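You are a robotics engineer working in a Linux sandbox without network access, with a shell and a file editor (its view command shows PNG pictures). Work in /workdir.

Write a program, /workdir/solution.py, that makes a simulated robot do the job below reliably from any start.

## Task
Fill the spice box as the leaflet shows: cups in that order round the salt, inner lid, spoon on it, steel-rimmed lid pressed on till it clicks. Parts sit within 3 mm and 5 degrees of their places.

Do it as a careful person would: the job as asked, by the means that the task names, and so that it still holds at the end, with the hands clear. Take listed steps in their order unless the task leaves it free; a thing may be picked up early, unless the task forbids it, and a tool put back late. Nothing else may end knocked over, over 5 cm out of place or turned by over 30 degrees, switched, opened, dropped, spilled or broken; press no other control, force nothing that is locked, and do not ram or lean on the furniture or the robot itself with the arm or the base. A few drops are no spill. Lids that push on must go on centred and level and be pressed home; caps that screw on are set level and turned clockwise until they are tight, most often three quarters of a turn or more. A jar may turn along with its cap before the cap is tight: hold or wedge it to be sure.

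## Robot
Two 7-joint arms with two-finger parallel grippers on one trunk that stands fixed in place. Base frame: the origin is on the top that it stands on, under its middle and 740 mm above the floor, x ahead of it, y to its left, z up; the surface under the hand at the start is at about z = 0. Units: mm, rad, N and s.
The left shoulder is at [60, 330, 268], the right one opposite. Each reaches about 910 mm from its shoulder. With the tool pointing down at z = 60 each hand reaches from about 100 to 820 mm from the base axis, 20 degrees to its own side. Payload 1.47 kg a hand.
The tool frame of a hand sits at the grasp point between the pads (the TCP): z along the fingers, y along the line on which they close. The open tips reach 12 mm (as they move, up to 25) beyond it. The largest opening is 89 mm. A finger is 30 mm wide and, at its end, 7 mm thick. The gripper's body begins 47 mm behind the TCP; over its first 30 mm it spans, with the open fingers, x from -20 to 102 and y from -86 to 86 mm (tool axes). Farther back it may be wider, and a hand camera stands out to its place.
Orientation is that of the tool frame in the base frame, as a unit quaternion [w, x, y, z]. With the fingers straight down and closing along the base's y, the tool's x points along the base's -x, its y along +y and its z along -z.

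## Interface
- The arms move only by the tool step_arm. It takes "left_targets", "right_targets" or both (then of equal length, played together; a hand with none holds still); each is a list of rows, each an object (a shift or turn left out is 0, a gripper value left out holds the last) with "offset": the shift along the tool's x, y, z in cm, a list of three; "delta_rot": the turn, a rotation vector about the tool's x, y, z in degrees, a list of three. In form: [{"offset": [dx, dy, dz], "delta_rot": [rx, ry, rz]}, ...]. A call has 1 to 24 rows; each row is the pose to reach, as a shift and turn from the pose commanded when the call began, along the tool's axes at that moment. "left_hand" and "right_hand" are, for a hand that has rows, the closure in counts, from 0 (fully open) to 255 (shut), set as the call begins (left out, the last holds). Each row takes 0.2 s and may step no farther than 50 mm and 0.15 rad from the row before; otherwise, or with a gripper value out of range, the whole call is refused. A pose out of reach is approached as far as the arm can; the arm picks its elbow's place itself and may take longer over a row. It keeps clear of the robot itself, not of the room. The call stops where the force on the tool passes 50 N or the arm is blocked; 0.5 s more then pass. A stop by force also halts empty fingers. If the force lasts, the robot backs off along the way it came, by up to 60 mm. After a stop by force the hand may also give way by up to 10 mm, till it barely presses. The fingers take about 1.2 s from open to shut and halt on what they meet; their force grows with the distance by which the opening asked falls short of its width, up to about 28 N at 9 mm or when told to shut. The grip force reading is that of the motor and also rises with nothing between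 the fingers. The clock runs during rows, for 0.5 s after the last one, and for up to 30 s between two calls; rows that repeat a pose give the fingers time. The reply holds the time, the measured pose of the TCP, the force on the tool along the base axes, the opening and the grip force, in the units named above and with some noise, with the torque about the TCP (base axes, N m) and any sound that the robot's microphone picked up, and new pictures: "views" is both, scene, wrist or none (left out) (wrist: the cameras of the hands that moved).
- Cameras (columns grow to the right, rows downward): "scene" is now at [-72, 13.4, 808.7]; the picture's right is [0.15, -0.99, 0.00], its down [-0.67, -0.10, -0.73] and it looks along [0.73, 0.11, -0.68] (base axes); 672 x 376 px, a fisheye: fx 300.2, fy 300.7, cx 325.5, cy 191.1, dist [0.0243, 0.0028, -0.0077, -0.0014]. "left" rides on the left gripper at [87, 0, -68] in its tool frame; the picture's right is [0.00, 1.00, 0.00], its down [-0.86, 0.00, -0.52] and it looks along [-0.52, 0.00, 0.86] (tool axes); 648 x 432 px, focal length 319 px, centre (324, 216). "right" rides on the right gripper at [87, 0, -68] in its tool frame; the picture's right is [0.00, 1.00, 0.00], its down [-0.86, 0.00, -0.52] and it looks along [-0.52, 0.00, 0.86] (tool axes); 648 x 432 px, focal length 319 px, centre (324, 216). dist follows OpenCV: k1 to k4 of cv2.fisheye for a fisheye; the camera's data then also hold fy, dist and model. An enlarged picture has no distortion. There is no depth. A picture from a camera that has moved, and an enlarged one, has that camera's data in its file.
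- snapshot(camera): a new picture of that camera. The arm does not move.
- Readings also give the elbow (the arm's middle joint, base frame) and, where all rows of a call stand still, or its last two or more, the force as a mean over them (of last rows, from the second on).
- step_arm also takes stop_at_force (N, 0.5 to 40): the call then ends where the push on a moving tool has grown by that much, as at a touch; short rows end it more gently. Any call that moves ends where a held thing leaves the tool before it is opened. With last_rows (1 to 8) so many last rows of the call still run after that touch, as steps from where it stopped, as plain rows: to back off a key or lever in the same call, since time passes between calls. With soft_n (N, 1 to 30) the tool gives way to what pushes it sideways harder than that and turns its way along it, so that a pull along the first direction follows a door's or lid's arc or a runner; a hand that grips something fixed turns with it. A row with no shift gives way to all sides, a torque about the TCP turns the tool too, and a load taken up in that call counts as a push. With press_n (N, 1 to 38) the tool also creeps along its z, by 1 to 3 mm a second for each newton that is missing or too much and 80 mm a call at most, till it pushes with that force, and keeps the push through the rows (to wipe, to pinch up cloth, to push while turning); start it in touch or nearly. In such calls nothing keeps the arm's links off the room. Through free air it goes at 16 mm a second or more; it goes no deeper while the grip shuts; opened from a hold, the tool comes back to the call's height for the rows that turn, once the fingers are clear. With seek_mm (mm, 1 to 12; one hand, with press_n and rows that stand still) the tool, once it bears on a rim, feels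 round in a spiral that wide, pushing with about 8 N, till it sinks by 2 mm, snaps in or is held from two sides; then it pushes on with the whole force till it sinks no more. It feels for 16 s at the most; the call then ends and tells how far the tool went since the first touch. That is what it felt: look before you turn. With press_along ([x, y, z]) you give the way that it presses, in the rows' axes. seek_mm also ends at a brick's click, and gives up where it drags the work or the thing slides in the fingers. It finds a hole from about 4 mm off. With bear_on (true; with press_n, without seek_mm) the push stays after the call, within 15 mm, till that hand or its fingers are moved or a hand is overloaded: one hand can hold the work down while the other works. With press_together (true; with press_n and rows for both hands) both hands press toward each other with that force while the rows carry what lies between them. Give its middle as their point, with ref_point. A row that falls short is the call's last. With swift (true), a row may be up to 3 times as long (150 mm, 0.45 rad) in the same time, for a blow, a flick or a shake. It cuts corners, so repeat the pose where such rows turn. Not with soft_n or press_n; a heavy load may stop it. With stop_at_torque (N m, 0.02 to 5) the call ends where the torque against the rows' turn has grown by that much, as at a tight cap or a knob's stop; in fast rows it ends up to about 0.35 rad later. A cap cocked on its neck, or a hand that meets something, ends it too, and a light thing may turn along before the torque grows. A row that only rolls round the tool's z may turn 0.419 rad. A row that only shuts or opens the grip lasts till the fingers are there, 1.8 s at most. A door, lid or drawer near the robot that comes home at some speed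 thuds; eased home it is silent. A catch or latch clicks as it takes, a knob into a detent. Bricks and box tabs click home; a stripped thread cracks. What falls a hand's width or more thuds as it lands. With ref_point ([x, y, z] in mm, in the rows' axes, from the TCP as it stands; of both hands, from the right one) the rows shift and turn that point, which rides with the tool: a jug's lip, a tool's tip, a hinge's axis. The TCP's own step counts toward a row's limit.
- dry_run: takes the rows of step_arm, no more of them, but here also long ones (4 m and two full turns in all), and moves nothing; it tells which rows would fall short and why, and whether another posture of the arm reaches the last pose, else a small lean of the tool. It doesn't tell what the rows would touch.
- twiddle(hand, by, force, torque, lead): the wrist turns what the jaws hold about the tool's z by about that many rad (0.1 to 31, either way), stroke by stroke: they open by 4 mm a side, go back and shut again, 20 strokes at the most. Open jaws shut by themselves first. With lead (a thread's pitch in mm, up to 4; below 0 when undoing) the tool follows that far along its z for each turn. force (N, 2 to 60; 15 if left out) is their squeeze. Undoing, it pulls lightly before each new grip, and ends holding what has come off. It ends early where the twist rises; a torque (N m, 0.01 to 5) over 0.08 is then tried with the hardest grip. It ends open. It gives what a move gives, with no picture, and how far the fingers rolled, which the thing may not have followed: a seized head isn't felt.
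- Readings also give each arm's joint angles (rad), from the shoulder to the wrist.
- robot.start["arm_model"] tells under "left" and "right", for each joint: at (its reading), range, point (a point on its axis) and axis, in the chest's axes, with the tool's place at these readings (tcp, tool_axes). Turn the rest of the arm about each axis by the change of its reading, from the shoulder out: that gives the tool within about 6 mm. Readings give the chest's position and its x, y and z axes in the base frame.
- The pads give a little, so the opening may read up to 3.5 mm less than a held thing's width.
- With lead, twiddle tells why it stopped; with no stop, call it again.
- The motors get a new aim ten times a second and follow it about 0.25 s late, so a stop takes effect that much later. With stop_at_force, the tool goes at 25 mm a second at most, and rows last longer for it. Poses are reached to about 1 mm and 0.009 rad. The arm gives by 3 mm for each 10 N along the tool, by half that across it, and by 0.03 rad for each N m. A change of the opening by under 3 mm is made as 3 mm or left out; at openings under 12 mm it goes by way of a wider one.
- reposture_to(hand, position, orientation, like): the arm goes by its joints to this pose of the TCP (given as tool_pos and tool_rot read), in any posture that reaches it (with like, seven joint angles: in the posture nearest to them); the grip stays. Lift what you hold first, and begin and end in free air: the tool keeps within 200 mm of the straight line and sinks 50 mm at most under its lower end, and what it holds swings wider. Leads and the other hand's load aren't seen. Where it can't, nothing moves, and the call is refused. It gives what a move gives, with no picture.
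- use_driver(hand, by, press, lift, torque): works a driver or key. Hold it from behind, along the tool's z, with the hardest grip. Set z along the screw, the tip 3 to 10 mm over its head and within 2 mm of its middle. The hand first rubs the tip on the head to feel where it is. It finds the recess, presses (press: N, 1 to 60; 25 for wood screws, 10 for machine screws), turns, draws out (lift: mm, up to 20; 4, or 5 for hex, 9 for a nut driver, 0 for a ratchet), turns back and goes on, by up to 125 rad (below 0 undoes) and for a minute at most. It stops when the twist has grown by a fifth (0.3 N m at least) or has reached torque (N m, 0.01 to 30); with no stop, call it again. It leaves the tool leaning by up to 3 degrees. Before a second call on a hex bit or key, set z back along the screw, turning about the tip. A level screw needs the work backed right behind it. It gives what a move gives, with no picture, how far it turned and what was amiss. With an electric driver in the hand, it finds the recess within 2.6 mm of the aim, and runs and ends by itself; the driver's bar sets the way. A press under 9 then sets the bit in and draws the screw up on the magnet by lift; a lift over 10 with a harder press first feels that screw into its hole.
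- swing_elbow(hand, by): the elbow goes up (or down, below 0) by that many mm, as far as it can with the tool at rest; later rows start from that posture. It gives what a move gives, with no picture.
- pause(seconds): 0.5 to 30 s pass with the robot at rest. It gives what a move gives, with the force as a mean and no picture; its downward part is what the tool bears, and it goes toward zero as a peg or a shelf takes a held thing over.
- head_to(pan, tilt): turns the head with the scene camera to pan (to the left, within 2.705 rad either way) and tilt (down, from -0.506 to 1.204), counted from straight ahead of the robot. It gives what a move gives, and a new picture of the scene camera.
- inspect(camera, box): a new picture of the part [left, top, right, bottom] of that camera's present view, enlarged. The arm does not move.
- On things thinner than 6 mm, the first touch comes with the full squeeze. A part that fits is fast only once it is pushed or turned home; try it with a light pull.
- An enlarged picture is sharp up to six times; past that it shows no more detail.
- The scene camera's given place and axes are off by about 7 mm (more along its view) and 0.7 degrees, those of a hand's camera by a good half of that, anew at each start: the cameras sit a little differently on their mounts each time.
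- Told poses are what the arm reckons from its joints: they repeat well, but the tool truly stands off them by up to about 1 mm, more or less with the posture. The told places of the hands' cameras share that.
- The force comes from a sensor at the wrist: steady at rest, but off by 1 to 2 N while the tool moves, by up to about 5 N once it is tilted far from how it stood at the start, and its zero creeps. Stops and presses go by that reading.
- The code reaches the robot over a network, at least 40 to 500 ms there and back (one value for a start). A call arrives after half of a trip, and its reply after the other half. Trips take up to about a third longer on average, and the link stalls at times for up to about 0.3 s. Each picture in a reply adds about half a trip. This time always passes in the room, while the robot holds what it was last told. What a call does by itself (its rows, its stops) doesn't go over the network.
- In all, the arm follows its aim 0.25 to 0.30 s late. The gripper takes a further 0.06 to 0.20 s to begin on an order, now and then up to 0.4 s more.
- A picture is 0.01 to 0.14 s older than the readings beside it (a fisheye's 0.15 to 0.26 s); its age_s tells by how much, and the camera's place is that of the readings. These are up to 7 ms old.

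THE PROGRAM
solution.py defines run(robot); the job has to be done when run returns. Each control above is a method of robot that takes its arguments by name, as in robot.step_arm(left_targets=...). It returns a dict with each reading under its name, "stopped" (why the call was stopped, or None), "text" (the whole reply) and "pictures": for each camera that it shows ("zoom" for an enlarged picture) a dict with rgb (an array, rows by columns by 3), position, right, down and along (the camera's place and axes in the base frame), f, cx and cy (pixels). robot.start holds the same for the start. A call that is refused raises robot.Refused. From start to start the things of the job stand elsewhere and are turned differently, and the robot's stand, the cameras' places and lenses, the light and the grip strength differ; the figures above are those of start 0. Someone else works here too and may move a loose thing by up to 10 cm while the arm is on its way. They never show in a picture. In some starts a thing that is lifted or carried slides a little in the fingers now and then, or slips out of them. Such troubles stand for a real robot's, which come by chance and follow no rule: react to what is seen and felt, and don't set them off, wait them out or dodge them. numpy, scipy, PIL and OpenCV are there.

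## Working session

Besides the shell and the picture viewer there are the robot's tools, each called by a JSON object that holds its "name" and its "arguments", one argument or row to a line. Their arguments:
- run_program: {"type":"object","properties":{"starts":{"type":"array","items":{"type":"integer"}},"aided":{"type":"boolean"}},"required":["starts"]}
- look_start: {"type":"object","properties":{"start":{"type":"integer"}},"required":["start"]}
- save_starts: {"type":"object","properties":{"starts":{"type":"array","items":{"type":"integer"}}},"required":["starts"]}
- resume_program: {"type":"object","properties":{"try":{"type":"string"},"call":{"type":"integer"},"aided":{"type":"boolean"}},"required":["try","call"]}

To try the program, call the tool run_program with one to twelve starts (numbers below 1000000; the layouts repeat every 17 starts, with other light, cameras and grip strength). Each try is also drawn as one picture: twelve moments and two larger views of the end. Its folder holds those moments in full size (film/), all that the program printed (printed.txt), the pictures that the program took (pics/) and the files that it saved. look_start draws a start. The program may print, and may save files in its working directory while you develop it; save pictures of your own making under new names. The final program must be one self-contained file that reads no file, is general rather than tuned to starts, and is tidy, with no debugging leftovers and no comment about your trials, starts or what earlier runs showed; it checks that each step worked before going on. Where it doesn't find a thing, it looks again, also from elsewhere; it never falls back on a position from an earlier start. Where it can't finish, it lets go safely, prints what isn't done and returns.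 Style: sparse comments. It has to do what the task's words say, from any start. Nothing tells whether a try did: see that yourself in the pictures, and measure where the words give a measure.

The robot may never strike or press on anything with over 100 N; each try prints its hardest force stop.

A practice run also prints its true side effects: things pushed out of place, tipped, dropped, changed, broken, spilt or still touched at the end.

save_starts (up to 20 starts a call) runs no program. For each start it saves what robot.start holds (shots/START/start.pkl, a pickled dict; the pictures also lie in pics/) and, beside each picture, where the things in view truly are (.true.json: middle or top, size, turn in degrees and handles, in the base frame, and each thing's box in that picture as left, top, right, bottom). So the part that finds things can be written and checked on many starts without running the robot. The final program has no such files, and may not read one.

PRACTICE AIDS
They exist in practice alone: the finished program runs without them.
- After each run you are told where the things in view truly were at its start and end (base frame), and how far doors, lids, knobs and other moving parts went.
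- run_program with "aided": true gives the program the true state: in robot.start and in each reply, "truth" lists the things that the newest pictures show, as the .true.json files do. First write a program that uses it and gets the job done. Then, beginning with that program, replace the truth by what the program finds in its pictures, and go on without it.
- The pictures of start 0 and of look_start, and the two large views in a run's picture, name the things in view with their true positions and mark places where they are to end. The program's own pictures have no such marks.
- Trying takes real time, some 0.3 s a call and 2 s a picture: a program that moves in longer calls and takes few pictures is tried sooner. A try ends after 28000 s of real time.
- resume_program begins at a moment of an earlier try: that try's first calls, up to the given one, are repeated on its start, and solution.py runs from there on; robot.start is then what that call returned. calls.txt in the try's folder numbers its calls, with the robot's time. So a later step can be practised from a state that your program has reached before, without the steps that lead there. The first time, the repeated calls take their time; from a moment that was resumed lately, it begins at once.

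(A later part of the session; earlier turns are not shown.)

```bash
cd /workdir && wc -l src/*.py && cat build.sh && cat src/i_job.py
```

```text
  119 src/a_head.py
   90 src/b_arm.py
  208 src/c_view.py
   83 src/d_things.py
  393 src/e_parts.py
   72 src/f_hand.py
   72 src/g_room.py
   65 src/h_plan.py
  586 src/i_job.py
 1688 total
#!/bin/bash
cd /workdir
if [ "$1" = final ]; then cat src/*.py | grep -v '#DBG' > solution.py; else cat src/*.py dbg/rec.py > solution.py; fi
wc -l solution.py


# ---------------------------------------------------------------- the job

def mismatch(cup, colour):
    """How unlike each spice a cup's filling looks."""
    looks = np.array([look for _, look in SPICES.values()])
    return (((colour - looks) / [0.05, 0.05, 0.3, 0.25]) ** 2).sum(1) + 50 * (cup.big != (np.arange(9) == 0))


class Job:
    def __init__(self, robot):
        self.robot = robot
        self.hands = [Hand(robot, 'left'), Hand(robot, 'right')]
        self.room = Room([hand.kin.shoulder for hand in self.hands])
        self.cups, self.others = [], [InnerLid(), Spoon(), OuterLid()]
        self.placed = []
        self.busy = list(self.hands)
        self.holding = None
        self.clicked = False

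    @property
    def filled(self):
        return [SPICES[part.name][0] for part in self.placed if isinstance(part, Cup)]

    # ------------------------------------------------------------ getting about

    def rise(self, hand, height):
        if hand.pose[2, 3] < height - 10:
            hand.follow([shifted(hand.pose, (height - hand.pose[2, 3]) * UP)])

    def swing(self, hand, pose, posture):
        """One move by the joints, if its way is clear."""
        _, _, tcp, rot = hand.kin.forward(np.linspace(hand.q, posture, 25))
        gaps = self.room.gap(apply(frame(tcp, rot), tool_outline(hand.width)))
        if gaps.min() < min(25, gaps[0] - 2, gaps[-1] - 2):
            print('   swing not clear', gaps.round(0))  #DBG
            return False
        try:
            hand.jump(pose, posture)
        except self.robot.Refused as refusal:
            print('   refused', hand.name, pose[:3, 3].round(0), posture.round(1), str(refusal)[:60])  #DBG
            return False
        return np.linalg.norm(hand.pose - pose) < 6

    def travel(self, hand, pose, posture=None):
        """Brings an empty hand to a pose in free air, with the other arm out of the way."""
        if posture is None:
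            (posture,), (ok,) = hand.kin.postures(pose[None])
            if not ok:
                return False
        for other in [other for other in self.busy if other is not hand]:
            self.park(other)
        self.busy = [hand]
        self.rise(hand, HOVER)
        if self.swing(hand, pose, posture):
            return True
        self.rise(hand, HIGH)
        high = shifted(pose, (HIGH - pose[2, 3]) * UP)
        (upper,), (ok,) = hand.kin.solve(high[None], posture[None])
        for end in (None, hand.pose, pose):
            if end is not None:
                angle = np.clip(bearing(end[:3, 3] - hand.kin.shoulder), -45, 45)
                via = frame((hand.kin.shoulder + 300 * heading(angle)) * [1, 1, 0] + HIGH * UP, tool_frame(angle))
                if not self.swing(hand, via, hand.kin.postures(via[None])[0][0]):
                    continue
            if self.swing(hand, pose, posture):
                return True
            if ok and pose[2, 3] < HIGH - 50 and self.swing(hand, high, upper):
                hand.follow([pose])
                return np.linalg.norm(hand.pose - pose) < 6
        return False

    def park(self, hand):
        side = np.sign(hand.kin.shoulder[1])
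        self.busy = [hand]
        self.travel(hand, frame([250, side * 500, HIGH], tool_frame(side * 45)))
        self.busy = []

    def look_down(self, hand, eye, side, pitch=CAMERA_PITCH):
        rot = tool_frame(side, pitch)
        return hand.look() if self.travel(hand, frame(eye - rot @ CAMERA, rot)) else None

    def nearest_hand(self, point):
        return min(self.hands, key=lambda hand: flat(point - hand.kin.shoulder))

    # ------------------------------------------------------------ finding things

    def overviews(self, stands):
        for hand, (x, y, side) in itertools.product(self.hands, stands):
            sense = np.sign(hand.kin.shoulder[1])
            view = self.look_down(hand, np.array([x, sense * y, 480]), sense * side)
            if view is not None:
                yield hand, view

    def note_cups(self, hand, view):
        for spot in Cup().spots(view):
            if any(flat(spot - view.onto(cup.pos, 25)) < 30 and cup.quality > 0.8 for cup in self.cups):
                continue
            close = hand.zoom(view, spot, 68)
            cup = Cup().search(close, spot, 42)
            print('   spot', spot.round(0), cup.pos.round(0), round(cup.tilt), cup.big, round(cup.quality, 2))  #DBG
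            same = [other for other in self.cups if flat(other.pos - cup.pos) < 35]
            if cup.quality > max([cup.enough] + [other.quality for other in same]):
                colours = [cup.colour_in(close)] + [other.colour for other in same]
                cup.colour = next((colour for colour in colours if colour is not None), None)
                self.cups = [other for other in self.cups if other not in same] + [cup]

    def calibrate(self, hand):
        for offset in (0, 25):
            middle = self.room.box[:3] * [1, 1, 0]
            ahead, views = bearing(middle - hand.kin.shoulder) + offset, []
            for side, pitch, out, height in ((-120, 5, 90, 265), (0, 0, 150, 215), (120, 5, 90, 265), (40, 25, 40, 330)):
                views.append(self.look_down(hand, middle + out * heading(ahead + side) + height * UP, ahead + side, pitch))
            quality, box = calibrate([view for view in views if view is not None], self.room.box)
            print('calibrate', hand.name, round(quality, 2), box.round(2), hand.mount.round(2))  #DBG
            if quality > 0.5:
                self.room.box = box
                return
            hand.mount[:] = 0
            view = self.look_down(hand, middle + 450 * UP, ahead, 20)
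            quality, box = find_box(view, levels=LEVELS) if view else (0, None)
            if quality > 0.55:
                self.room.box = box
        raise Trouble('the box could not be measured')

    def survey(self):
        for hand in self.hands:
            self.rise(hand, HIGH)
        room, views, close_ups, measured = self.room, [], [], False
        for stands in (((350, 220, -90), (350, 340, 90)), ((330, 80, -30), (300, 430, 0), (400, 200, 60)),
                       ((280, 150, -130), (420, 420, -60), (280, 400, 130))):
            for hand, view in self.overviews(stands):
                views.append(view)
                self.note_cups(hand, view)
                close_ups += [hand.zoom(view, spot, 75) for spot in Spoon().spots(view)]
                if room.box is None:
                    quality, box = find_box(view, levels=(-8, 0, 8))
                    room.box = box if quality > 0.6 else None
            room.map_out(views)
            if room.box is None or room.leaflet is None:
                continue
            if not measured:
                for hand in self.hands[::-1]:
                    self.calibrate(hand)
                measured = True
            for part in self.others:
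                found = [part.search(view, spot, 20) for view in (views if isinstance(part, Lid) else close_ups)
                         for spot in part.spots(view) if self.on_table(spot)]
                best = max(found, key=lambda f: f.quality, default=part)
                part.pose, part.quality = best.pose, best.quality
                print(part.name, best.quality, best.pose is not None and best.pos.round(0))  #DBG
            self.cups = sorted((cup for cup in self.cups if self.on_table(cup.pos)), key=lambda cup: -cup.quality)[:9]
            if len(self.cups) == 9 and all(part.quality > 0.65 for part in self.others):
                break
        if not measured:
            raise Trouble('the box or the leaflet was not found')
        room.parts = self.cups + [part for part in self.others if part.quality > part.enough]

    def on_table(self, point):
        return flat(point - self.room.box[:3]) > BOX_RADIUS and self.room.leaflet_gap(point[None] * [1, 1, 0] + 25 * UP)[0] > 0

    def name_cups(self):
        known = [cup for cup in self.cups if cup.colour is not None]
        costs = np.array([mismatch(cup, cup.colour) for cup in known]).reshape(-1, 9)
        for row, column in zip(*linear_sum_assignment(costs)):
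            known[row].name = list(SPICES)[column]
            print('  ', known[row].name, known[row].pos.round(0), round(known[row].tilt), np.sort(costs[row])[:2].round(0), costs[row, column].round(0))  #DBG

    def accounted_for(self, view, part, point):
        """Whether the view shows just what is known to be at a point: another cup or an empty well."""
        def covers(place):
            return flat(view.onto(point, place[2]) - place) < 20

        for k, well in enumerate(wells(self.room.box)):
            if k not in self.filled and covers(well):
                seen = support(view, *box_curves(fit_box(view, self.room.box, self.filled)[1], view, self.filled))
                if agreement(seen, slice(144 + 32 * k, 176 + 32 * k), 0.6) > 0.7:
                    return True
        return any(covers(cup.rim) and cup.fitted([view], SEATED).quality > 0.6 for cup in self.cups if cup is not part)

    def sighting(self, hand, view, part, spot, within):
        """The part as it shows near a spot; its quality is 0 if it does not."""
        if not view.shows(spot[None])[0]:
            return Part()
        close = view if isinstance(part, Lid) else hand.zoom(view, spot, part.radius + within + 10)
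        floors, part.boxed = (0, BOARD), flat(spot - self.room.box[:3]) < BOX_RADIUS
        lid = self.others[-1]
        if part is not lid and lid in self.room.parts and flat(spot - lid.pos) < lid.radius:
            floors = (BOARD, lid.pos[2] + WINDOW)
        if part.boxed:
            floors = self.room.box[2] + np.array([SEAT, TRAY, SEAT + CUP_HEIGHT] if isinstance(part, Cup)
                                                 else [SEAT + CUP_HEIGHT, BOX_HEIGHT])
        found = part.search(close, spot, within, floors)
        found.view = close
        print('   see', part.name, found.pos.round(1), round(found.tilt, 1), round(found.quality, 2))  #DBG
        if found.quality < part.enough or self.room.leaflet_gap(close.onto(found.pos[None], 25))[0] < -5:
            return Part()
        if isinstance(part, Cup):
            colour = found.colour_in(close)
            if colour is not None and part.name:
                costs = dict(zip(SPICES, mismatch(found, colour)))
                print('      colour', colour.round(2), round(costs[part.name]), np.sort(list(costs.values()))[:2].round(0))  #DBG
                found.quality = 1.0 * (costs[part.name] < min(*costs.values(), 45) + 2)
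            elif (any(np.linalg.norm(found.pos - other.pos) < 30 for other in self.cups if other is not part)
                  or self.accounted_for(close, part, found.pos)):
                return Part()
            elif colour is not None:
                found.colour = colour
        return found

    def recognise(self, hand, view, part, radius):
        """Takes over the best sighting of the part where it was or within some distance."""
        best = self.sighting(hand, view, part, part.pos, 24)
        if best.quality < part.enough + 0.12:
            spots = part.spots(view)
            if isinstance(part, Cup):
                spots = [spot for spot in [*spots, *wells(self.room.box) + 25 * UP] if not self.accounted_for(view, part, spot)]
            for spot in sorted(spots, key=lambda spot: flat(spot - part.pos)):
                if best.quality < 0.85 and flat(spot - part.pos) < radius:
                    best = max(best, self.sighting(hand, view, part, spot, 32), key=lambda found: found.quality)
        if best.quality:
            vars(part).update(vars(best))
        return best.quality > 0

    def locate(self, hand, part):
        """Finds a part again: from where the hand is, then from above, then anywhere."""
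        if self.recognise(hand, hand.look(), part, 150):
            return
        hand = self.nearest_hand(part.pos)
        out = part.pos - hand.kin.shoulder
        for side in (0, 70, -70):
            eye = (hand.kin.shoulder + np.clip(flat(out) + 70, 300, 560) * heading(bearing(out))) * [1, 1, 0] + 400 * UP
            view = self.look_down(hand, eye, bearing(out) + side, 20)
            if view and self.recognise(hand, view, part, 350):
                return
        for hand, view in self.overviews(((350, 220, -90), (350, 340, 90))):
            if self.recognise(hand, view, part, 2000):
                return
        raise Trouble(f'the {part.name or "cup"} was not found again')

    def confirm(self, hand, part):
        """Looks whether a part that was just let go sits in its place, and else where it is."""
        view = hand.look()
        if isinstance(part, Spoon):
            self.see_box(view)
        part.pose, part.boxed = self.home(part), True
        found = part.fitted([hand.zoom(view, part.pos, part.radius + 15) if not isinstance(part, Lid) else view], SEATED)
        print('   confirm', (found.pos - part.pos).round(1), round(found.tilt, 1), round(found.quality, 2))  #DBG
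        if found.quality < 0.85 * part.enough or not self.is_home(found):
            self.locate(hand, part)

    def see_box(self, view):
        quality, box = fit_box(view, self.room.box, self.filled)
        if quality < 0.45:
            quality, box = find_box(view, self.filled, self.room.box)
        print('   box', round(quality, 2), box is not None and box.round(2))  #DBG
        if quality >= 0.45:
            self.room.box = box
            for part in self.placed:
                part.pose = self.home(part)
        return quality >= 0.45

    # ------------------------------------------------------------ where things go

    def home(self, part):
        box = self.room.box
        level = SEAT + CUP_HEIGHT
        if isinstance(part, Cup):
            return frame(wells(box)[SPICES[part.name][0]] + (level - CUP_HEIGHT / 2 - TRAY) * UP)
        if isinstance(part, Spoon):
            angle = box[3] + 45 * SPOON_WELL
            return frame(box[:3] + SPOON_OFFSET * heading(angle) + (level + LID_SHEET) * UP, turn((angle + 90) * UP))
        return frame(box[:3] + (level if isinstance(part, InnerLid) else LID_SEAT) * UP)

    def is_home(self, part):
        if part.name is None or isinstance(part, OuterLid) and not self.clicked:
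            return False
        off = np.linalg.inv(self.home(part)) @ part.pose
        askew = isinstance(part, Spoon) and abs(bearing(off[:3, 0])) > 3.5
        return flat(off[:3, 3]) < part.slack and abs(off[2, 3]) < 4.5 and part.tilt < 6 and not askew

    def gap_below(self, part, setting):
        """How far above its seat a part has to be let go for the fingertips to stay clear of what is there."""
< truncated lines 300-317 >
...   else:
            sides = [(0, side) for side in range(0, 360, 30)]
        for cost, side in sides:
            setting = turned(tool, place[:3, 3], side - side_of(tool))
            gap = self.gap_below(part, setting)
            if gap < CUP_HOLD + 5.5 and between(setting[:3, 2], -UP) < 26:
                yield cost + max(gap - CUP_HOLD, 0) / 3, place, setting

    def settings_aside(self, part, grip, spots, tilts):
        """Ways to leave a part on a bare spot, tilted so that the hand leans less."""
        outline, along = tool_outline(part.opening), grip[:3, 2]
        for (rank, spot), tilt in itertools.product(enumerate(spots), tilts):
            if abs(between(along, -UP) - tilt) > 62 or tilt and between(along, -UP) < 30:
                continue
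            rot = turn(tilt * unit(np.cross(along + 0.01 * grip[:3, 0], -UP)))
            place = frame(spot - (part.outline() @ rot[2]).min() * UP, rot)
            lift = max(BOARD + 3.5 - apply(place @ grip, outline)[:, 2].min(), 0)
            if lift > part.drop:
                continue
            settings = turned(shifted(place, lift * UP) @ grip, spot, np.arange(0, 360, 45))
            gaps = np.minimum(*(self.room.gap(apply(poses, outline), part, BOARD) for poses in (settings, backed(settings, 50))))
            outward = bearing(spot - self.nearest_hand(spot).kin.shoulder)
            for setting in settings[gaps > 9]:
                place = setting @ np.linalg.inv(grip)
                askew = abs(wrap(bearing(place[:3, 2]) - outward)) / 60 * (tilt > 60)
                yield rank / 3 + (tilt - tilts[0]) / 12 + askew + lift / 3, place, setting

    def plans(self, part, spots):
        """Moves to the given spots; else to the part's place, or to a bare spot where it is righted. Best first."""
        options = list(holds(self.room, self.hands, part))
        aside = partial(self.settings_aside, part, spots=spots or self.room.free_spots(part))
        goals = [(False, extra, count, partial(aside, tilts=tilts))
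                 for extra, count, tilts in ([(0, 6, (0,))] if spots else part.asides())]
        if part.name and not part.lying and not spots:
            goals.append((True, 0, 40, partial(self.settings_at_home, part)))
        found = [(move.cost + extra, final, move) for final, extra, count, settings in goals
                 for hand, some in options for move in moves(self.room, hand, some, count, part, settings)]
        return [(final, move) for _, final, move in sorted(found, key=lambda plan: plan[0])]

    # ------------------------------------------------------------ moving things

    def approach(self, part, spots):
        """Brings a hand over the part, with a move that the arm can carry through."""
        failed = []
        for final, move in self.plans(part, spots):
            hand = move.hand
            alike = [abs(move.posture - other.posture) for other in failed if other.hand is hand]
            if len(failed) > 11 or any(a.max() < 0.1 for a in alike) or sum(a[:6].max() < 0.3 for a in alike) > 1:
                continue
            print(' plan', part.name, final, hand.name, round(move.cost, 1), 'side', round(float(side_of(move.grasp))), 'lean', round(between(move.grasp[:3, 2], -UP)), move.posture.round(1))  #DBG
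            if self.travel(hand, move.hover, move.posture):
                if hand.reaches([backed(move.grasp, 40), move.grasp, *move.path, move.setting]):
                    return final, move
                print('   out of reach', self.robot.dry_run(**hand.rows([backed(move.grasp, 40), move.grasp, *move.path, move.setting]))['text'][:300])  #DBG
            failed.append(move)
        if not spots:
            self.make_room(part)
        raise Trouble(f'there was no way to take the {part.name or "cup"}')

    def make_room(self, part):
        """Moves the nearest loose part a little away from one that it hems in."""
        loose = [other for other in self.room.parts if other is not part and other not in self.placed]
        for other in sorted(loose, key=lambda other: flat(other.pos - part.pos) - other.radius):
            steps = sorted(45 * heading(np.arange(0, 360, 30)), key=lambda step: -flat(other.pos + step - part.pos))[:5]
            outline = apply(other.pose, other.outline()) + 5 * UP
            spots = [np.r_[(other.pos + step)[:2], BOARD] for step in steps if self.room.gap(outline + step, other) > 3]
            if spots and flat(other.pos - part.pos) < other.radius + part.radius + 20:
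                return self.shift(other, spots)

    def take(self, part, move, planned):
        """Looks once more from close by, shuts the fingers on the part and gives the grip in the part's frame."""
        hand = move.hand
        hand.follow([backed(self.follow_up(move.grasp, planned, part), 45)], opening=part.width + 36)
        view = hand.look()
        close = view if isinstance(part, Lid) else hand.zoom(view, part.pos, part.radius + 15)
        spread = FREE if part.tilt > 2 else LEVEL if isinstance(part, Spoon) else UPRIGHT
        guesses = [part] + part.lookalikes(part.view) * (spread is FREE)
        found = max((guess.fitted([part.view, close], spread) for guess in guesses), key=lambda guess: guess.quality)
        print('   near', found.pos.round(1), round(found.tilt, 1), round(found.quality, 2))  #DBG
        if found.quality < 0.8 * part.enough:
            raise Trouble(f'the {part.name or "cup"} is not where it was')
        part.pose = found.pose
        grasp = self.follow_up(move.grasp, planned, part)
        hand.follow([backed(grasp, 32)], opening=part.opening)
        hand.follow([grasp], step=5, stop_at_force=4)
        arrived = np.linalg.norm(hand.pose[:3, 3] - grasp[:3, 3]) < 6
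        if arrived:
            hand.grip(0)
        print('   grip', hand.width, (np.linalg.inv(grasp) @ hand.pose)[:3, 3].round(1))  #DBG
        off = (np.linalg.inv(grasp) @ hand.pose)[:3, 3] * [1, 0, 1]  # the pads centre what they take
        grip = np.linalg.inv(part.pose) @ grasp @ frame(off)
        if not -4 - 5 * part.lying < hand.width - part.span(grip) < 3:
            part.missed += (grasp,)
            raise Trouble(f'the fingers missed the {part.name or "cup"}' if arrived else 'the fingers met something')
        self.holding = hand, part
        return grip

    @staticmethod
    def follow_up(grasp, planned, part):
        """A grasp moved along with the part, whose turn about its own axis doesn't count if it is round."""
        rot = part.pose[:3, :3] @ planned[:3, :3].T
        if not isinstance(part, Spoon):
            rot = turn(between(planned[:3, 2], part.pose[:3, 2]) * unit(np.cross(planned[:3, 2], part.pose[:3, 2])))
        return frame(part.pos, rot) @ shifted(grasp, -planned[:3, 3])

    def carry(self, hand, part, grip, poses, **options):
        """Moves a held part and checks that it is still there."""
        stopped = hand.follow(poses, **options)
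        part.pose = hand.pose @ np.linalg.inv(grip)
        if hand.width < part.span(grip) * 0.7 or 'held thing' in (stopped or ''):
            self.holding = None
            part.pose = shifted(part.pose, (25 - part.pos[2]) * UP)
            raise Trouble(f'the {part.name or "cup"} slipped out of the fingers')

    def see_grip(self, hand, view, part):
        """How the part sits in the fingers now."""
        found = part.in_hand(view, hand.pose[:3, :3])
        change = np.linalg.inv(hand.pose) @ found.pose - np.linalg.inv(hand.pose) @ part.pose  #DBG
        print('   in hand', change[:3, 3].round(1), round(between(found.pose[:3, 2], part.pose[:3, 2]), 1), round(found.quality, 2))  #DBG
        if found.quality > 0.8 * part.enough:
            part.pose = found.pose
        if not isinstance(part, Lid):
            view.hide(apply(part.pose, part.outline()))
        return np.linalg.inv(part.pose) @ hand.pose

    def line_up(self, part, move):
        """Finds the tool pose that brings the part home, from pictures taken right above the place."""
        hand = move.hand
        for _ in range(3):
            view = hand.look()
            grip = self.see_grip(hand, view, part)
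            self.see_box(view)
            place = self.home(part)
            setting = place @ grip
            if not isinstance(part, Spoon):
                setting = turned(setting, place[:3, 3], wrap(side_of(move.setting) - side_of(setting)))
            above = over(setting, place, part)
            if flat(above[:3, 3] - hand.pose[:3, 3]) < 12:
                return grip, setting, above
            self.carry(hand, part, grip, [above])
        raise Trouble('the box does not stay where it is')

    def put_in(self, part, move):
        """Lowers a part into its place; where it meets an edge, it is tried again a little to either side."""
        hand = move.hand
        for nudge in (0, 2.2, -2.2, 0):
            grip, setting, above = self.line_up(part, move)
            aside = nudge * heading(side_of(setting))
            setting, above = shifted(setting, aside), shifted(above, aside)
            gap = self.gap_below(part, setting)
            entry = shifted(setting, (gap + part.entry) * UP)
            self.carry(hand, part, grip, [above, entry])
            self.carry(hand, part, grip, [entry])
            self.carry(hand, part, grip, [shifted(setting, (gap or -3) * UP)], step=2.5, stop_at_force=3)
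            short = hand.pose[2, 3] - setting[2, 3] - gap
            print('   down', round(short, 1), round(gap, 1), bool(hand.reply['stopped']), (hand.pose - setting)[:2, 3].round(1), hand.reply[hand.name + '_wrist_force'])  #DBG
            if short < (2.5 if gap else 4):
                return
            self.carry(hand, part, grip, [above])
        raise Trouble(f'the {part.name} does not go into its place')

    def put_aside(self, part, move, grip):
        self.carry(move.hand, part, grip, [shifted(move.setting, 22 * UP)])
        self.carry(move.hand, part, grip, [move.hand.pose])
        self.carry(move.hand, part, grip, [shifted(move.setting, -4 * UP)], step=2.5, stop_at_force=3)
        print('   aside', (move.hand.pose - move.setting)[:3, 3].round(1))  #DBG

    def press_home(self, hand):
        for force in (15, 25, 36):
            if not hand.clicked:
                hand.read(self.robot.step_arm(**hand.rows([hand.pose] * 8), press_n=force))
                print('   press', force, hand.pose[:3, 3].round(1), hand.reply[hand.name + '_wrist_force'], hand.clicked)  #DBG
        self.clicked = hand.clicked

    def let_go(self, hand, width):
        hand.grip(width + 12)
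        self.holding = None
        hand.follow([backed(hand.pose, 40)])
        away = -hand.pose[:3, 2] if between(hand.pose[:3, 2], -UP) < 28 else UP
        hand.follow([shifted(hand.pose, max(HOVER + 15 - hand.pose[2, 3], 0) * away / away[2])], opening=89)

    def shift(self, part, spots=None):
        """One attempt to bring a part to its place, or to a spot from which that is easier."""
        for _ in range(5):
            final, move = self.approach(part, spots)
            planned = part.pose
            self.locate(move.hand, part)
            if self.is_home(part):
                return
            change = np.linalg.inv(move.grasp) @ self.follow_up(move.grasp, planned, part)
            still = np.linalg.norm(move.hand.pose - move.hover) < 6
            if still and np.linalg.norm(change[:3, 3]) < 16 and np.linalg.norm(turn_of(change[:3, :3])) < 8:
                break
        else:
            raise Trouble(f'the {part.name or "cup"} could not be lined up')
        hand = move.hand
        grip = self.take(part, move, planned)
        self.carry(hand, part, grip, [backed(hand.pose, 20)], step=10)
        self.carry(hand, part, grip, move.path, step=35)
        if final:
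            hand.clicked = False
            self.put_in(part, move)
            if isinstance(part, OuterLid):
                self.press_home(hand)
            self.let_go(hand, part.width)
            part.slack = min(part.slack + 0.3, Part.slack)
            self.confirm(hand, part)
        else:
            part.detours += 1
            self.put_aside(part, move, grip)
            self.let_go(hand, part.width)
            self.locate(hand, part)

    def recover(self):
        """Sets down what is still held and lifts the hands."""
        if self.holding:
            hand, part = self.holding
            hand.follow([shifted(hand.pose, (25 - hand.pose[2, 3]) * UP)], step=5, stop_at_force=3)
            self.let_go(hand, part.width)
        for hand in self.busy:
            if hand.width < 85 or hand.pose[2, 3] < HOVER - 10:
                self.let_go(hand, max(hand.width - 6, 0))

    def work_on(self, part, done):
        lost = False
        for _ in range(10):
            try:
                if lost:
                    self.locate(self.busy[0], part)
                if not done():
                    self.shift(part)
                if done():
                    return
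                lost = False
            except Trouble as trouble:
                print('Trying again:', trouble)
                self.recover()
                lost = True
        raise Trouble(f'the {part.name or "cup"} could not be placed')

    def place(self, part):
        self.work_on(part, lambda: self.is_home(part))
        self.placed.append(part)
        print('DONE', part.name, self.busy[0].reply['t'])  #DBG

    def review(self):
        """Looks over the filled box before it is covered, and puts back any cup that has been disturbed."""
        middle = self.room.box[:3] * [1, 1, 0]
        hand = self.nearest_hand(middle)
        view = self.look_down(hand, middle + 330 * UP, bearing(middle - hand.kin.shoulder), 20)
        if view and self.see_box(view):
            for cup in self.cups:
                self.confirm(self.busy[0], cup)
                if not self.is_home(cup):
                    self.placed.remove(cup)
                    self.place(cup)

    def fill(self):
        self.survey()
        self.name_cups()
        for cup in self.cups:
            self.work_on(cup, lambda: cup.colour is not None)
        self.name_cups()
        parts = {part.name: part for part in self.room.parts}
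        for name in self.steps():
            if name not in parts:
                raise Trouble(f'the {name} was not found')
            if name == InnerLid.name:
                self.review()
            self.place(parts[name])

    def steps(self):
        return list(SPICES) + [part.name for part in self.others]


def run(robot):
    job = Job(robot)
    try:
        job.fill()
    except (Trouble, robot.Refused) as trouble:
        done = [part.name for part in job.placed]
        print(f'Stopped, because {trouble}. Not done:', ', '.join(name for name in job.steps() if name not in done))
    job.recover()
    for hand in list(job.busy):
        job.park(hand)
```

```bash
cd /workdir && cat src/a_head.py src/b_arm.py && cat runs/023_start183/printed.txt | head -40
```

```text
"""Fill the spice box: nine cups, inner lid, spoon, outer lid. Lengths in mm, angles in degrees."""
import copy
import itertools
from collections import namedtuple
from functools import partial

import cv2
import numpy as np
from scipy.ndimage import gaussian_filter, gaussian_filter1d, map_coordinates, maximum_filter
from scipy.optimize import least_squares, linear_sum_assignment
from scipy.spatial.transform import Rotation

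# The leaflet's order, each spice with its well (eighths of a turn from straight ahead; 8 is the middle) and its look:
# the logarithms of red over green, green over blue, green and graininess.
SPICES = {
    'salt': (8, [0.01, 0.03, 5.27, -4.41]),
    'urad dal': (3, [0.07, 0.17, 5.08, -3.10]),
    'chilli powder': (2, [0.90, 0.10, 3.96, -4.20]),
    'mustard seed': (1, [0.07, 0.01, 3.92, -3.91]),
    'turmeric': (0, [0.32, 1.13, 4.84, -4.24]),
    'coriander seed': (7, [0.19, 0.39, 4.59, -2.67]),
    'cardamom': (6, [-0.15, 0.61, 4.63, -2.99]),
    'red lentil': (5, [0.62, 0.50, 4.49, -3.13]),
    'cumin seed': (4, [0.23, 0.27, 4.23, -3.14]),
}
SPOON_OFFSET, SPOON_WELL = 50.3, 4

UP = np.array([0.0, 0.0, 1.0])
TABLE_MIDDLE, TABLE_HALF = np.array([370.0, 0.0]), np.array([340.0, 720.0])
LEVELS = (-12, -6, 0, 6, 12)  # apparent heights before a camera is calibrated
CAMERA, CAMERA_PITCH = np.array([87.0, 0.0, -68.0]), 31.1
COLUMN, MAST, KEEP_OFF, KEEP_APART = 56.0, 62.0, 87.0, 125.0
HOVER, HIGH = 160.0, 330.0

# The parts' sizes; heights count from a part's own foot.
BOARD = 12.0
BOX_RADIUS, BOX_INSIDE, BOX_HEIGHT, TRAY, SEAT = 102.9, 99.7, 50.0, 18.0, 4.0
WELL_RING, WELL_RADIUS = 67.5, 20.8
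LID_SHEET, LID_SEAT, WINDOW = 3.0, 40.0, 27.0
LEAFLET_HALF, LEAFLET_DEPTH, LEAFLET_HEIGHT = 210.0, 193.0, 265.0
CUP_HEIGHT, CUP_HOLD, FILL_DEPTH, RIM_HALF = 34.0, 12.0, 8.7, 0.55

# Doubts in a fit: three shifts and three turns.
UPRIGHT, LEVEL, SEATED = [10, 10, 8, 0.2, 0.2, 1], [10, 10, 6, 1, 1, 12], [10, 10, 1, 1, 1, 10]
RESTING, INVERTED, FREE = [10, 10, 2, 10, 10, 12], [10, 10, 3, 8, 8, 1], [10, 10, 8, 12, 12, 12]


class Trouble(Exception):
    """A step did not work out."""


def unit(v):
    return v / np.maximum(np.linalg.norm(v, axis=-1, keepdims=True), 1e-12)


def heading(angle):
    a = np.radians(angle)
    return np.stack([np.cos(a), np.sin(a), 0 * a], -1)


def bearing(v):
    return np.degrees(np.arctan2(v[..., 1], v[..., 0]))


def wrap(angle, period=360.0):
    return (angle + period / 2) % period - period / 2


def turn(vector):
    return Rotation.from_rotvec(vector, degrees=True).as_matrix()


def turn_of(rot):
    return Rotation.from_matrix(rot).as_rotvec(degrees=True)


def between(a, b):
    return np.degrees(np.arccos(np.clip(np.sum(unit(a) * unit(b), -1), -1, 1)))


def flat(v):
    return np.linalg.norm(np.asarray(v)[..., :2], axis=-1)


def frame(pos, rot=np.eye(3)):
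    pose = np.zeros(np.broadcast_shapes(np.shape(pos)[:-1], np.shape(rot)[:-2]) + (4, 4))
    pose[..., :3, :3], pose[..., :3, 3], pose[..., 3, 3] = rot, pos, 1
    return pose


def shifted(pose, by):
    return frame(by) @ pose


def apply(pose, points):
    return points @ np.swapaxes(pose[..., :3, :3], -1, -2) + pose[..., None, :3, 3]


def tool_frame(side, pitch=0.0):
    """Fingers down and the camera toward `side`; a positive pitch lifts the camera's side."""
    x = heading(side)
    return np.column_stack([x, np.cross(-UP, x), -UP]) @ turn([0, pitch, 0])


def side_of(pose):
    return bearing(pose[..., :3, 1]) + 90


def turned(pose, about, angles):
    """A pose turned about the vertical through a point."""
    return frame(about, turn(np.multiply.outer(angles, UP))) @ shifted(pose, -about)


def backed(pose, by):
    return shifted(pose, -np.asarray(by)[..., None] * pose[..., :3, 2])


def rim_radius(big):
    return 21.5 + 6.0 * big


# ---------------------------------------------------------------- arms

def tip_reach(opening):
    return np.interp(opening, [0, 19, 32, 44, 54, 63, 76, 89], [24.8, 25.4, 25.0, 23.8, 22.4, 20.7, 17.2, 12.4])


class Kinematics:
    def __init__(self, model, chest, chest_axes):
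        rot = np.array(chest_axes).T
        self.points = np.array(model['point']) @ rot.T + chest
        self.axes = unit(np.array(model['axis']) @ rot.T)
        self.tcp = rot @ model['tcp'] + chest
        self.rot = rot @ np.array(model['tool_axes']).T
        self.at = np.array(model['at'])
        self.low, self.high = np.array(model['range']).T
        self.shoulder = self.points[0]
        self.skew = np.cross(np.eye(3)[None], self.axes[:, None])

    def forward(self, q):
        """Joint places, joint axes and tool poses for a batch of postures."""
        rot, shift = np.tile(np.eye(3), (len(q), 1, 1)), np.zeros((len(q), 3))
        points, axes = [], []
        for i, k in enumerate(self.skew):
            points.append(rot @ self.points[i] + shift)
            axes.append(rot @ self.axes[i])
            a = (q[:, i] - self.at[i])[:, None, None]
            rot = rot @ (np.eye(3) + np.sin(a) * k + (1 - np.cos(a)) * (k @ k))
            shift = points[-1] - rot @ self.points[i]
        return np.stack(points, 1), np.stack(axes, 1), rot @ self.tcp + shift, rot @ self.rot

    def solve(self, poses, q, rounds=30):
        """Postures near q that reach the poses, and which of them do."""
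        pos, rot = poses[:, :3, 3], poses[:, :3, :3]
        low, high = self.low + 0.06, self.high - 0.06
        for _ in range(rounds):
            points, axes, tcp, now = self.forward(q)
            spin = Rotation.from_matrix(rot @ now.transpose(0, 2, 1)).as_rotvec()
            error = np.concatenate([(pos - tcp) / 300, spin], 1)
            size = np.linalg.norm(error, axis=1)
            if size.max() < 0.002:
                break
            jac = np.concatenate([np.cross(axes, tcp[:, None] - points) / 300, axes], 2)
            room = np.minimum(q - low, high - q)
            weighted = jac * np.clip(room / 0.4, 0.03, 1)[..., None]
            gram = jac.transpose(0, 2, 1) @ weighted + 5e-4 * np.eye(6)
            error /= np.maximum(1, size / 0.5)[:, None]
            q = np.clip(q + (weighted @ np.linalg.solve(gram, error[..., None]))[..., 0], low, high)
        return q, size < 0.004

    def postures(self, poses, flipped=False):
        """Elbow-up postures for a batch of poses; the flipped wrist works close to the arm's own foot."""
        pos, rot = poses[:, :3, 3], poses[:, :3, :3]
        sense = np.sign(self.axes[0, 2])
        wrist = pos - 240 * rot[:, :, 2] - self.shoulder
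        q = np.tile([0, -0.3, 0, 2.7, 2.7, -0.8, 0] if flipped else [0, -0.2, 0, 2.1, 0, 1.1, 0], (len(pos), 1))
        q[:, 0] = sense * np.radians(bearing(wrist))
        roll = sense * np.radians(bearing(wrist) - bearing(rot[:, :, 0]))
        q[:, 4] *= np.where(roll < 0, -1, 1)
        q[:, 6] = np.clip(roll - q[:, 4], -2.8, 2.8)
        q, ok = self.solve(poses, q)
        mirrored = abs(q[:, 2]) > np.pi / 2
        q[mirrored, :3] = wrap(q[mirrored, :3] * [1, -1, 1] + [np.pi, 0, np.pi], 2 * np.pi)
        return q, ok

    def strain(self, q):
        """A cost for joints near their ends and for a hand near its own column or near the other arm."""
        room = np.minimum(q - self.low, self.high - q)
        _, _, tcp, rot = self.forward(q)
        balls = np.array([[0, 52, 8, 8], [0, -52, 8, 8], [0, 62, -40, 20], [0, -62, -40, 20], [82, 0, -70, 10],
                          [0, 0, -110, 42], [0, 0, -170, 42], [0, 0, -240, 30]])
        middles = apply(frame(tcp, rot), balls[:, :3])
        gap = (np.minimum(flat(middles - self.shoulder) - KEEP_OFF, flat(middles - self.shoulder * [1, -1, 1]) - KEEP_APART)
               - balls[:, 3]).min(1)
        return ((np.clip(1 - room / 0.5, 0, 1) ** 2).sum(1) + np.clip(-q[:, 1] - 0.8, 0, 2) + 0.15 * abs(q[:, 4])
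                + 2 * np.clip(abs(q[:, 2]) - 0.6, 0, 2) + 2 * np.clip(1 - gap / 18, 0, 3) ** 2)

    def paths(self, starts, ends, long_way):
        """Straight paths, bent where they would come close to the shoulder; the tool turns the short or the long way round."""
        t = np.linspace(0, 1, 11)[1:, None]
        a, b = starts[:, :3, 3] - self.shoulder, ends[:, :3, 3] - self.shoulder
        line = a + t[..., None] * (b - a)
        radius = np.maximum(flat(line), np.minimum(flat(a) + t * (flat(b) - flat(a)), 240))
        pos = self.shoulder + radius[..., None] * heading(bearing(line)) + line * UP
        spin = wrap(side_of(ends) - side_of(starts))
        spin -= 360 * np.sign(spin) * long_way
        rest = turn_of(turn(-spin[:, None] * UP) @ ends[:, :3, :3] @ starts[:, :3, :3].transpose(0, 2, 1))
        rot = [turn(k * spin[:, None] * UP) @ turn(k * rest) @ starts[:, :3, :3] for k in t]
        return frame(pos, np.array(rot)).swapaxes(0, 1)
   swing not clear [ 51.  26.   3. -18. -34. -47. -57. -64. -68. -69. -66. -60. -52. -41. -30. -17.  -5.   1.   6.  13.  20.  27.  35.  43.  51.]
   swing not clear [ 51.  26.   3. -18. -34. -47. -57. -64. -68. -69. -66. -60. -52. -41. -30. -17.  -5.   1.   6.  13.  20.  27.  35.  43.  51.]
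   swing not clear [ 51.  27.   4. -16. -33. -47. -57. -65. -70. -73. -72. -68. -62. -53. -43. -32. -19.  -9.  -3.   5.  13.  22.  31.  41.  51.]
   swing not clear [ 51.  27.   4. -16. -33. -47. -57. -65. -70. -73. -72. -68. -62. -53. -43. -32. -19.  -9.  -3.   5.  13.  22.  31.  41.  51.]
   spot [276. 184.  25.] [276. 185.  21.] 0 False 0.9
   spot [218. 378.  25.] [220. 376.  24.] 1 True 0.88
   spot [502.  -2.  25.] [499.   5.  25.] 0 False 0.86
   spot [168. 180.  25.] [170. 182.   9.] 0 False 0.9
   spot [406. -46.  25.] [413. -22.  42.] 83 True 0.44
   spot [340.  20.  25.] [339.  26.  17.] 7 False 0.49
   spot [388.   2.  25.] [391.   5.  26.] 34 False 0.5
   spot [588.  38.  25.] [575.  51.  32.] 31 True 0.65
   spot [172.  20.  25.] [180.  23.  16.] 22 False 0.96
   spot [572.  60.  25.] [564.  55.  46.] 28 True 0.63
   spot [590. 274.  25.] [572. 267.  32.] 0 False 0.57
   spot [340. -48.  25.] [340. -27.  44.] 175 True 0.54
   spot [530. 514.  25.] [527. 514.  32.] 84 False 0.46
   spot [580. 242.  25.] [580. 270.  16.] 0 False 0.52
   spot [674.  92.  25.] [664.  78.  39.] 3 True 0.62
   spot [670. 316.  25.] [674. 315.  28.] 22 False 0.71
   spot [698.  64.  25.] [671.  76.  37.] 32 True 0.63
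   spot [192. -82.  25.] [185. -80.  29.] 175 False 0.47
   spot [692. 202.  25.] [687. 162.  28.] 178 True 0.61
   spot [584. 264.  25.] [567. 255.  50.] 95 True 0.73
   spot [234. 512.  25.] [273. 509.  39.] 78 True 0.42
   spot [674. 298.  25.] [668. 299.  32.] 84 False 0.65
   spot [678. 198.  25.] [676. 202.  44.] 85 True 0.68
   spot [710. 158.  25.] [680. 199.  38.] 85 True 0.66
   spot [542. 356.  25.] [509. 357.  20.] 81 False 0.36
   swing not clear [ 51.  27.   5. -14. -31. -44. -55. -63. -68. -70. -70. -67. -63. -57. -48. -39. -28. -16.  -2.  12.  26.  42.  58.  75.  92.]
   swing not clear [ 51.  27.   5. -14. -31. -44. -55. -63. -68. -70. -70. -67. -63. -57. -48. -39. -28. -16.  -2.  12.  26.  42.  58.  75.  92.]
   swing not clear [ 51.  27.   4. -16. -33. -47. -57. -65. -70. -73. -72. -68. -62. -53. -43. -32. -19.  -9.  -3.   5.  13.  22.  31.  41.  51.]
   swing not clear [ 51.  27.   4. -16. -33. -47. -57. -65. -70. -73. -72. -68. -62. -53. -43. -32. -19.  -9.  -3.   5.  13.  22.  31.  41.  51.]
   swing not clear [ 51.  28.   6. -11. -26. -38. -45. -48. -46. -40. -29. -29. -28. -24. -18. -10.   1.  13.  23.  34.  46.  59.  71.  83.  92.]
   swing not clear [ 51.  28.   6. -11. -26. -38. -45. -48. -46. -40. -29. -29. -28. -24. -18. -10.   1.  13.  23.  34.  46.  59.  71.  83.  92.]
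   swing not clear [ 51.  27.   4. -16. -33. -47. -57. -65. -70. -73. -72. -68. -62. -53. -43. -32. -19.  -9.  -3.   5.  13.  22.  31.  41.  51.]
   swing not clear [ 51.  27.   4. -16. -33. -47. -57. -65. -70. -73. -72. -68. -62. -53. -43. -32. -19.  -9.  -3.   5.  13.  22.  31.  41.  51.]
leaflet 0.44 [274. 120.   5.] -27
   spot [402. -50.  25.] [383. -91.  17.] 4 False 0.52
   spot [ 200. -252.   25.] [ 205. -236.   29.] 0 False 0.87
```

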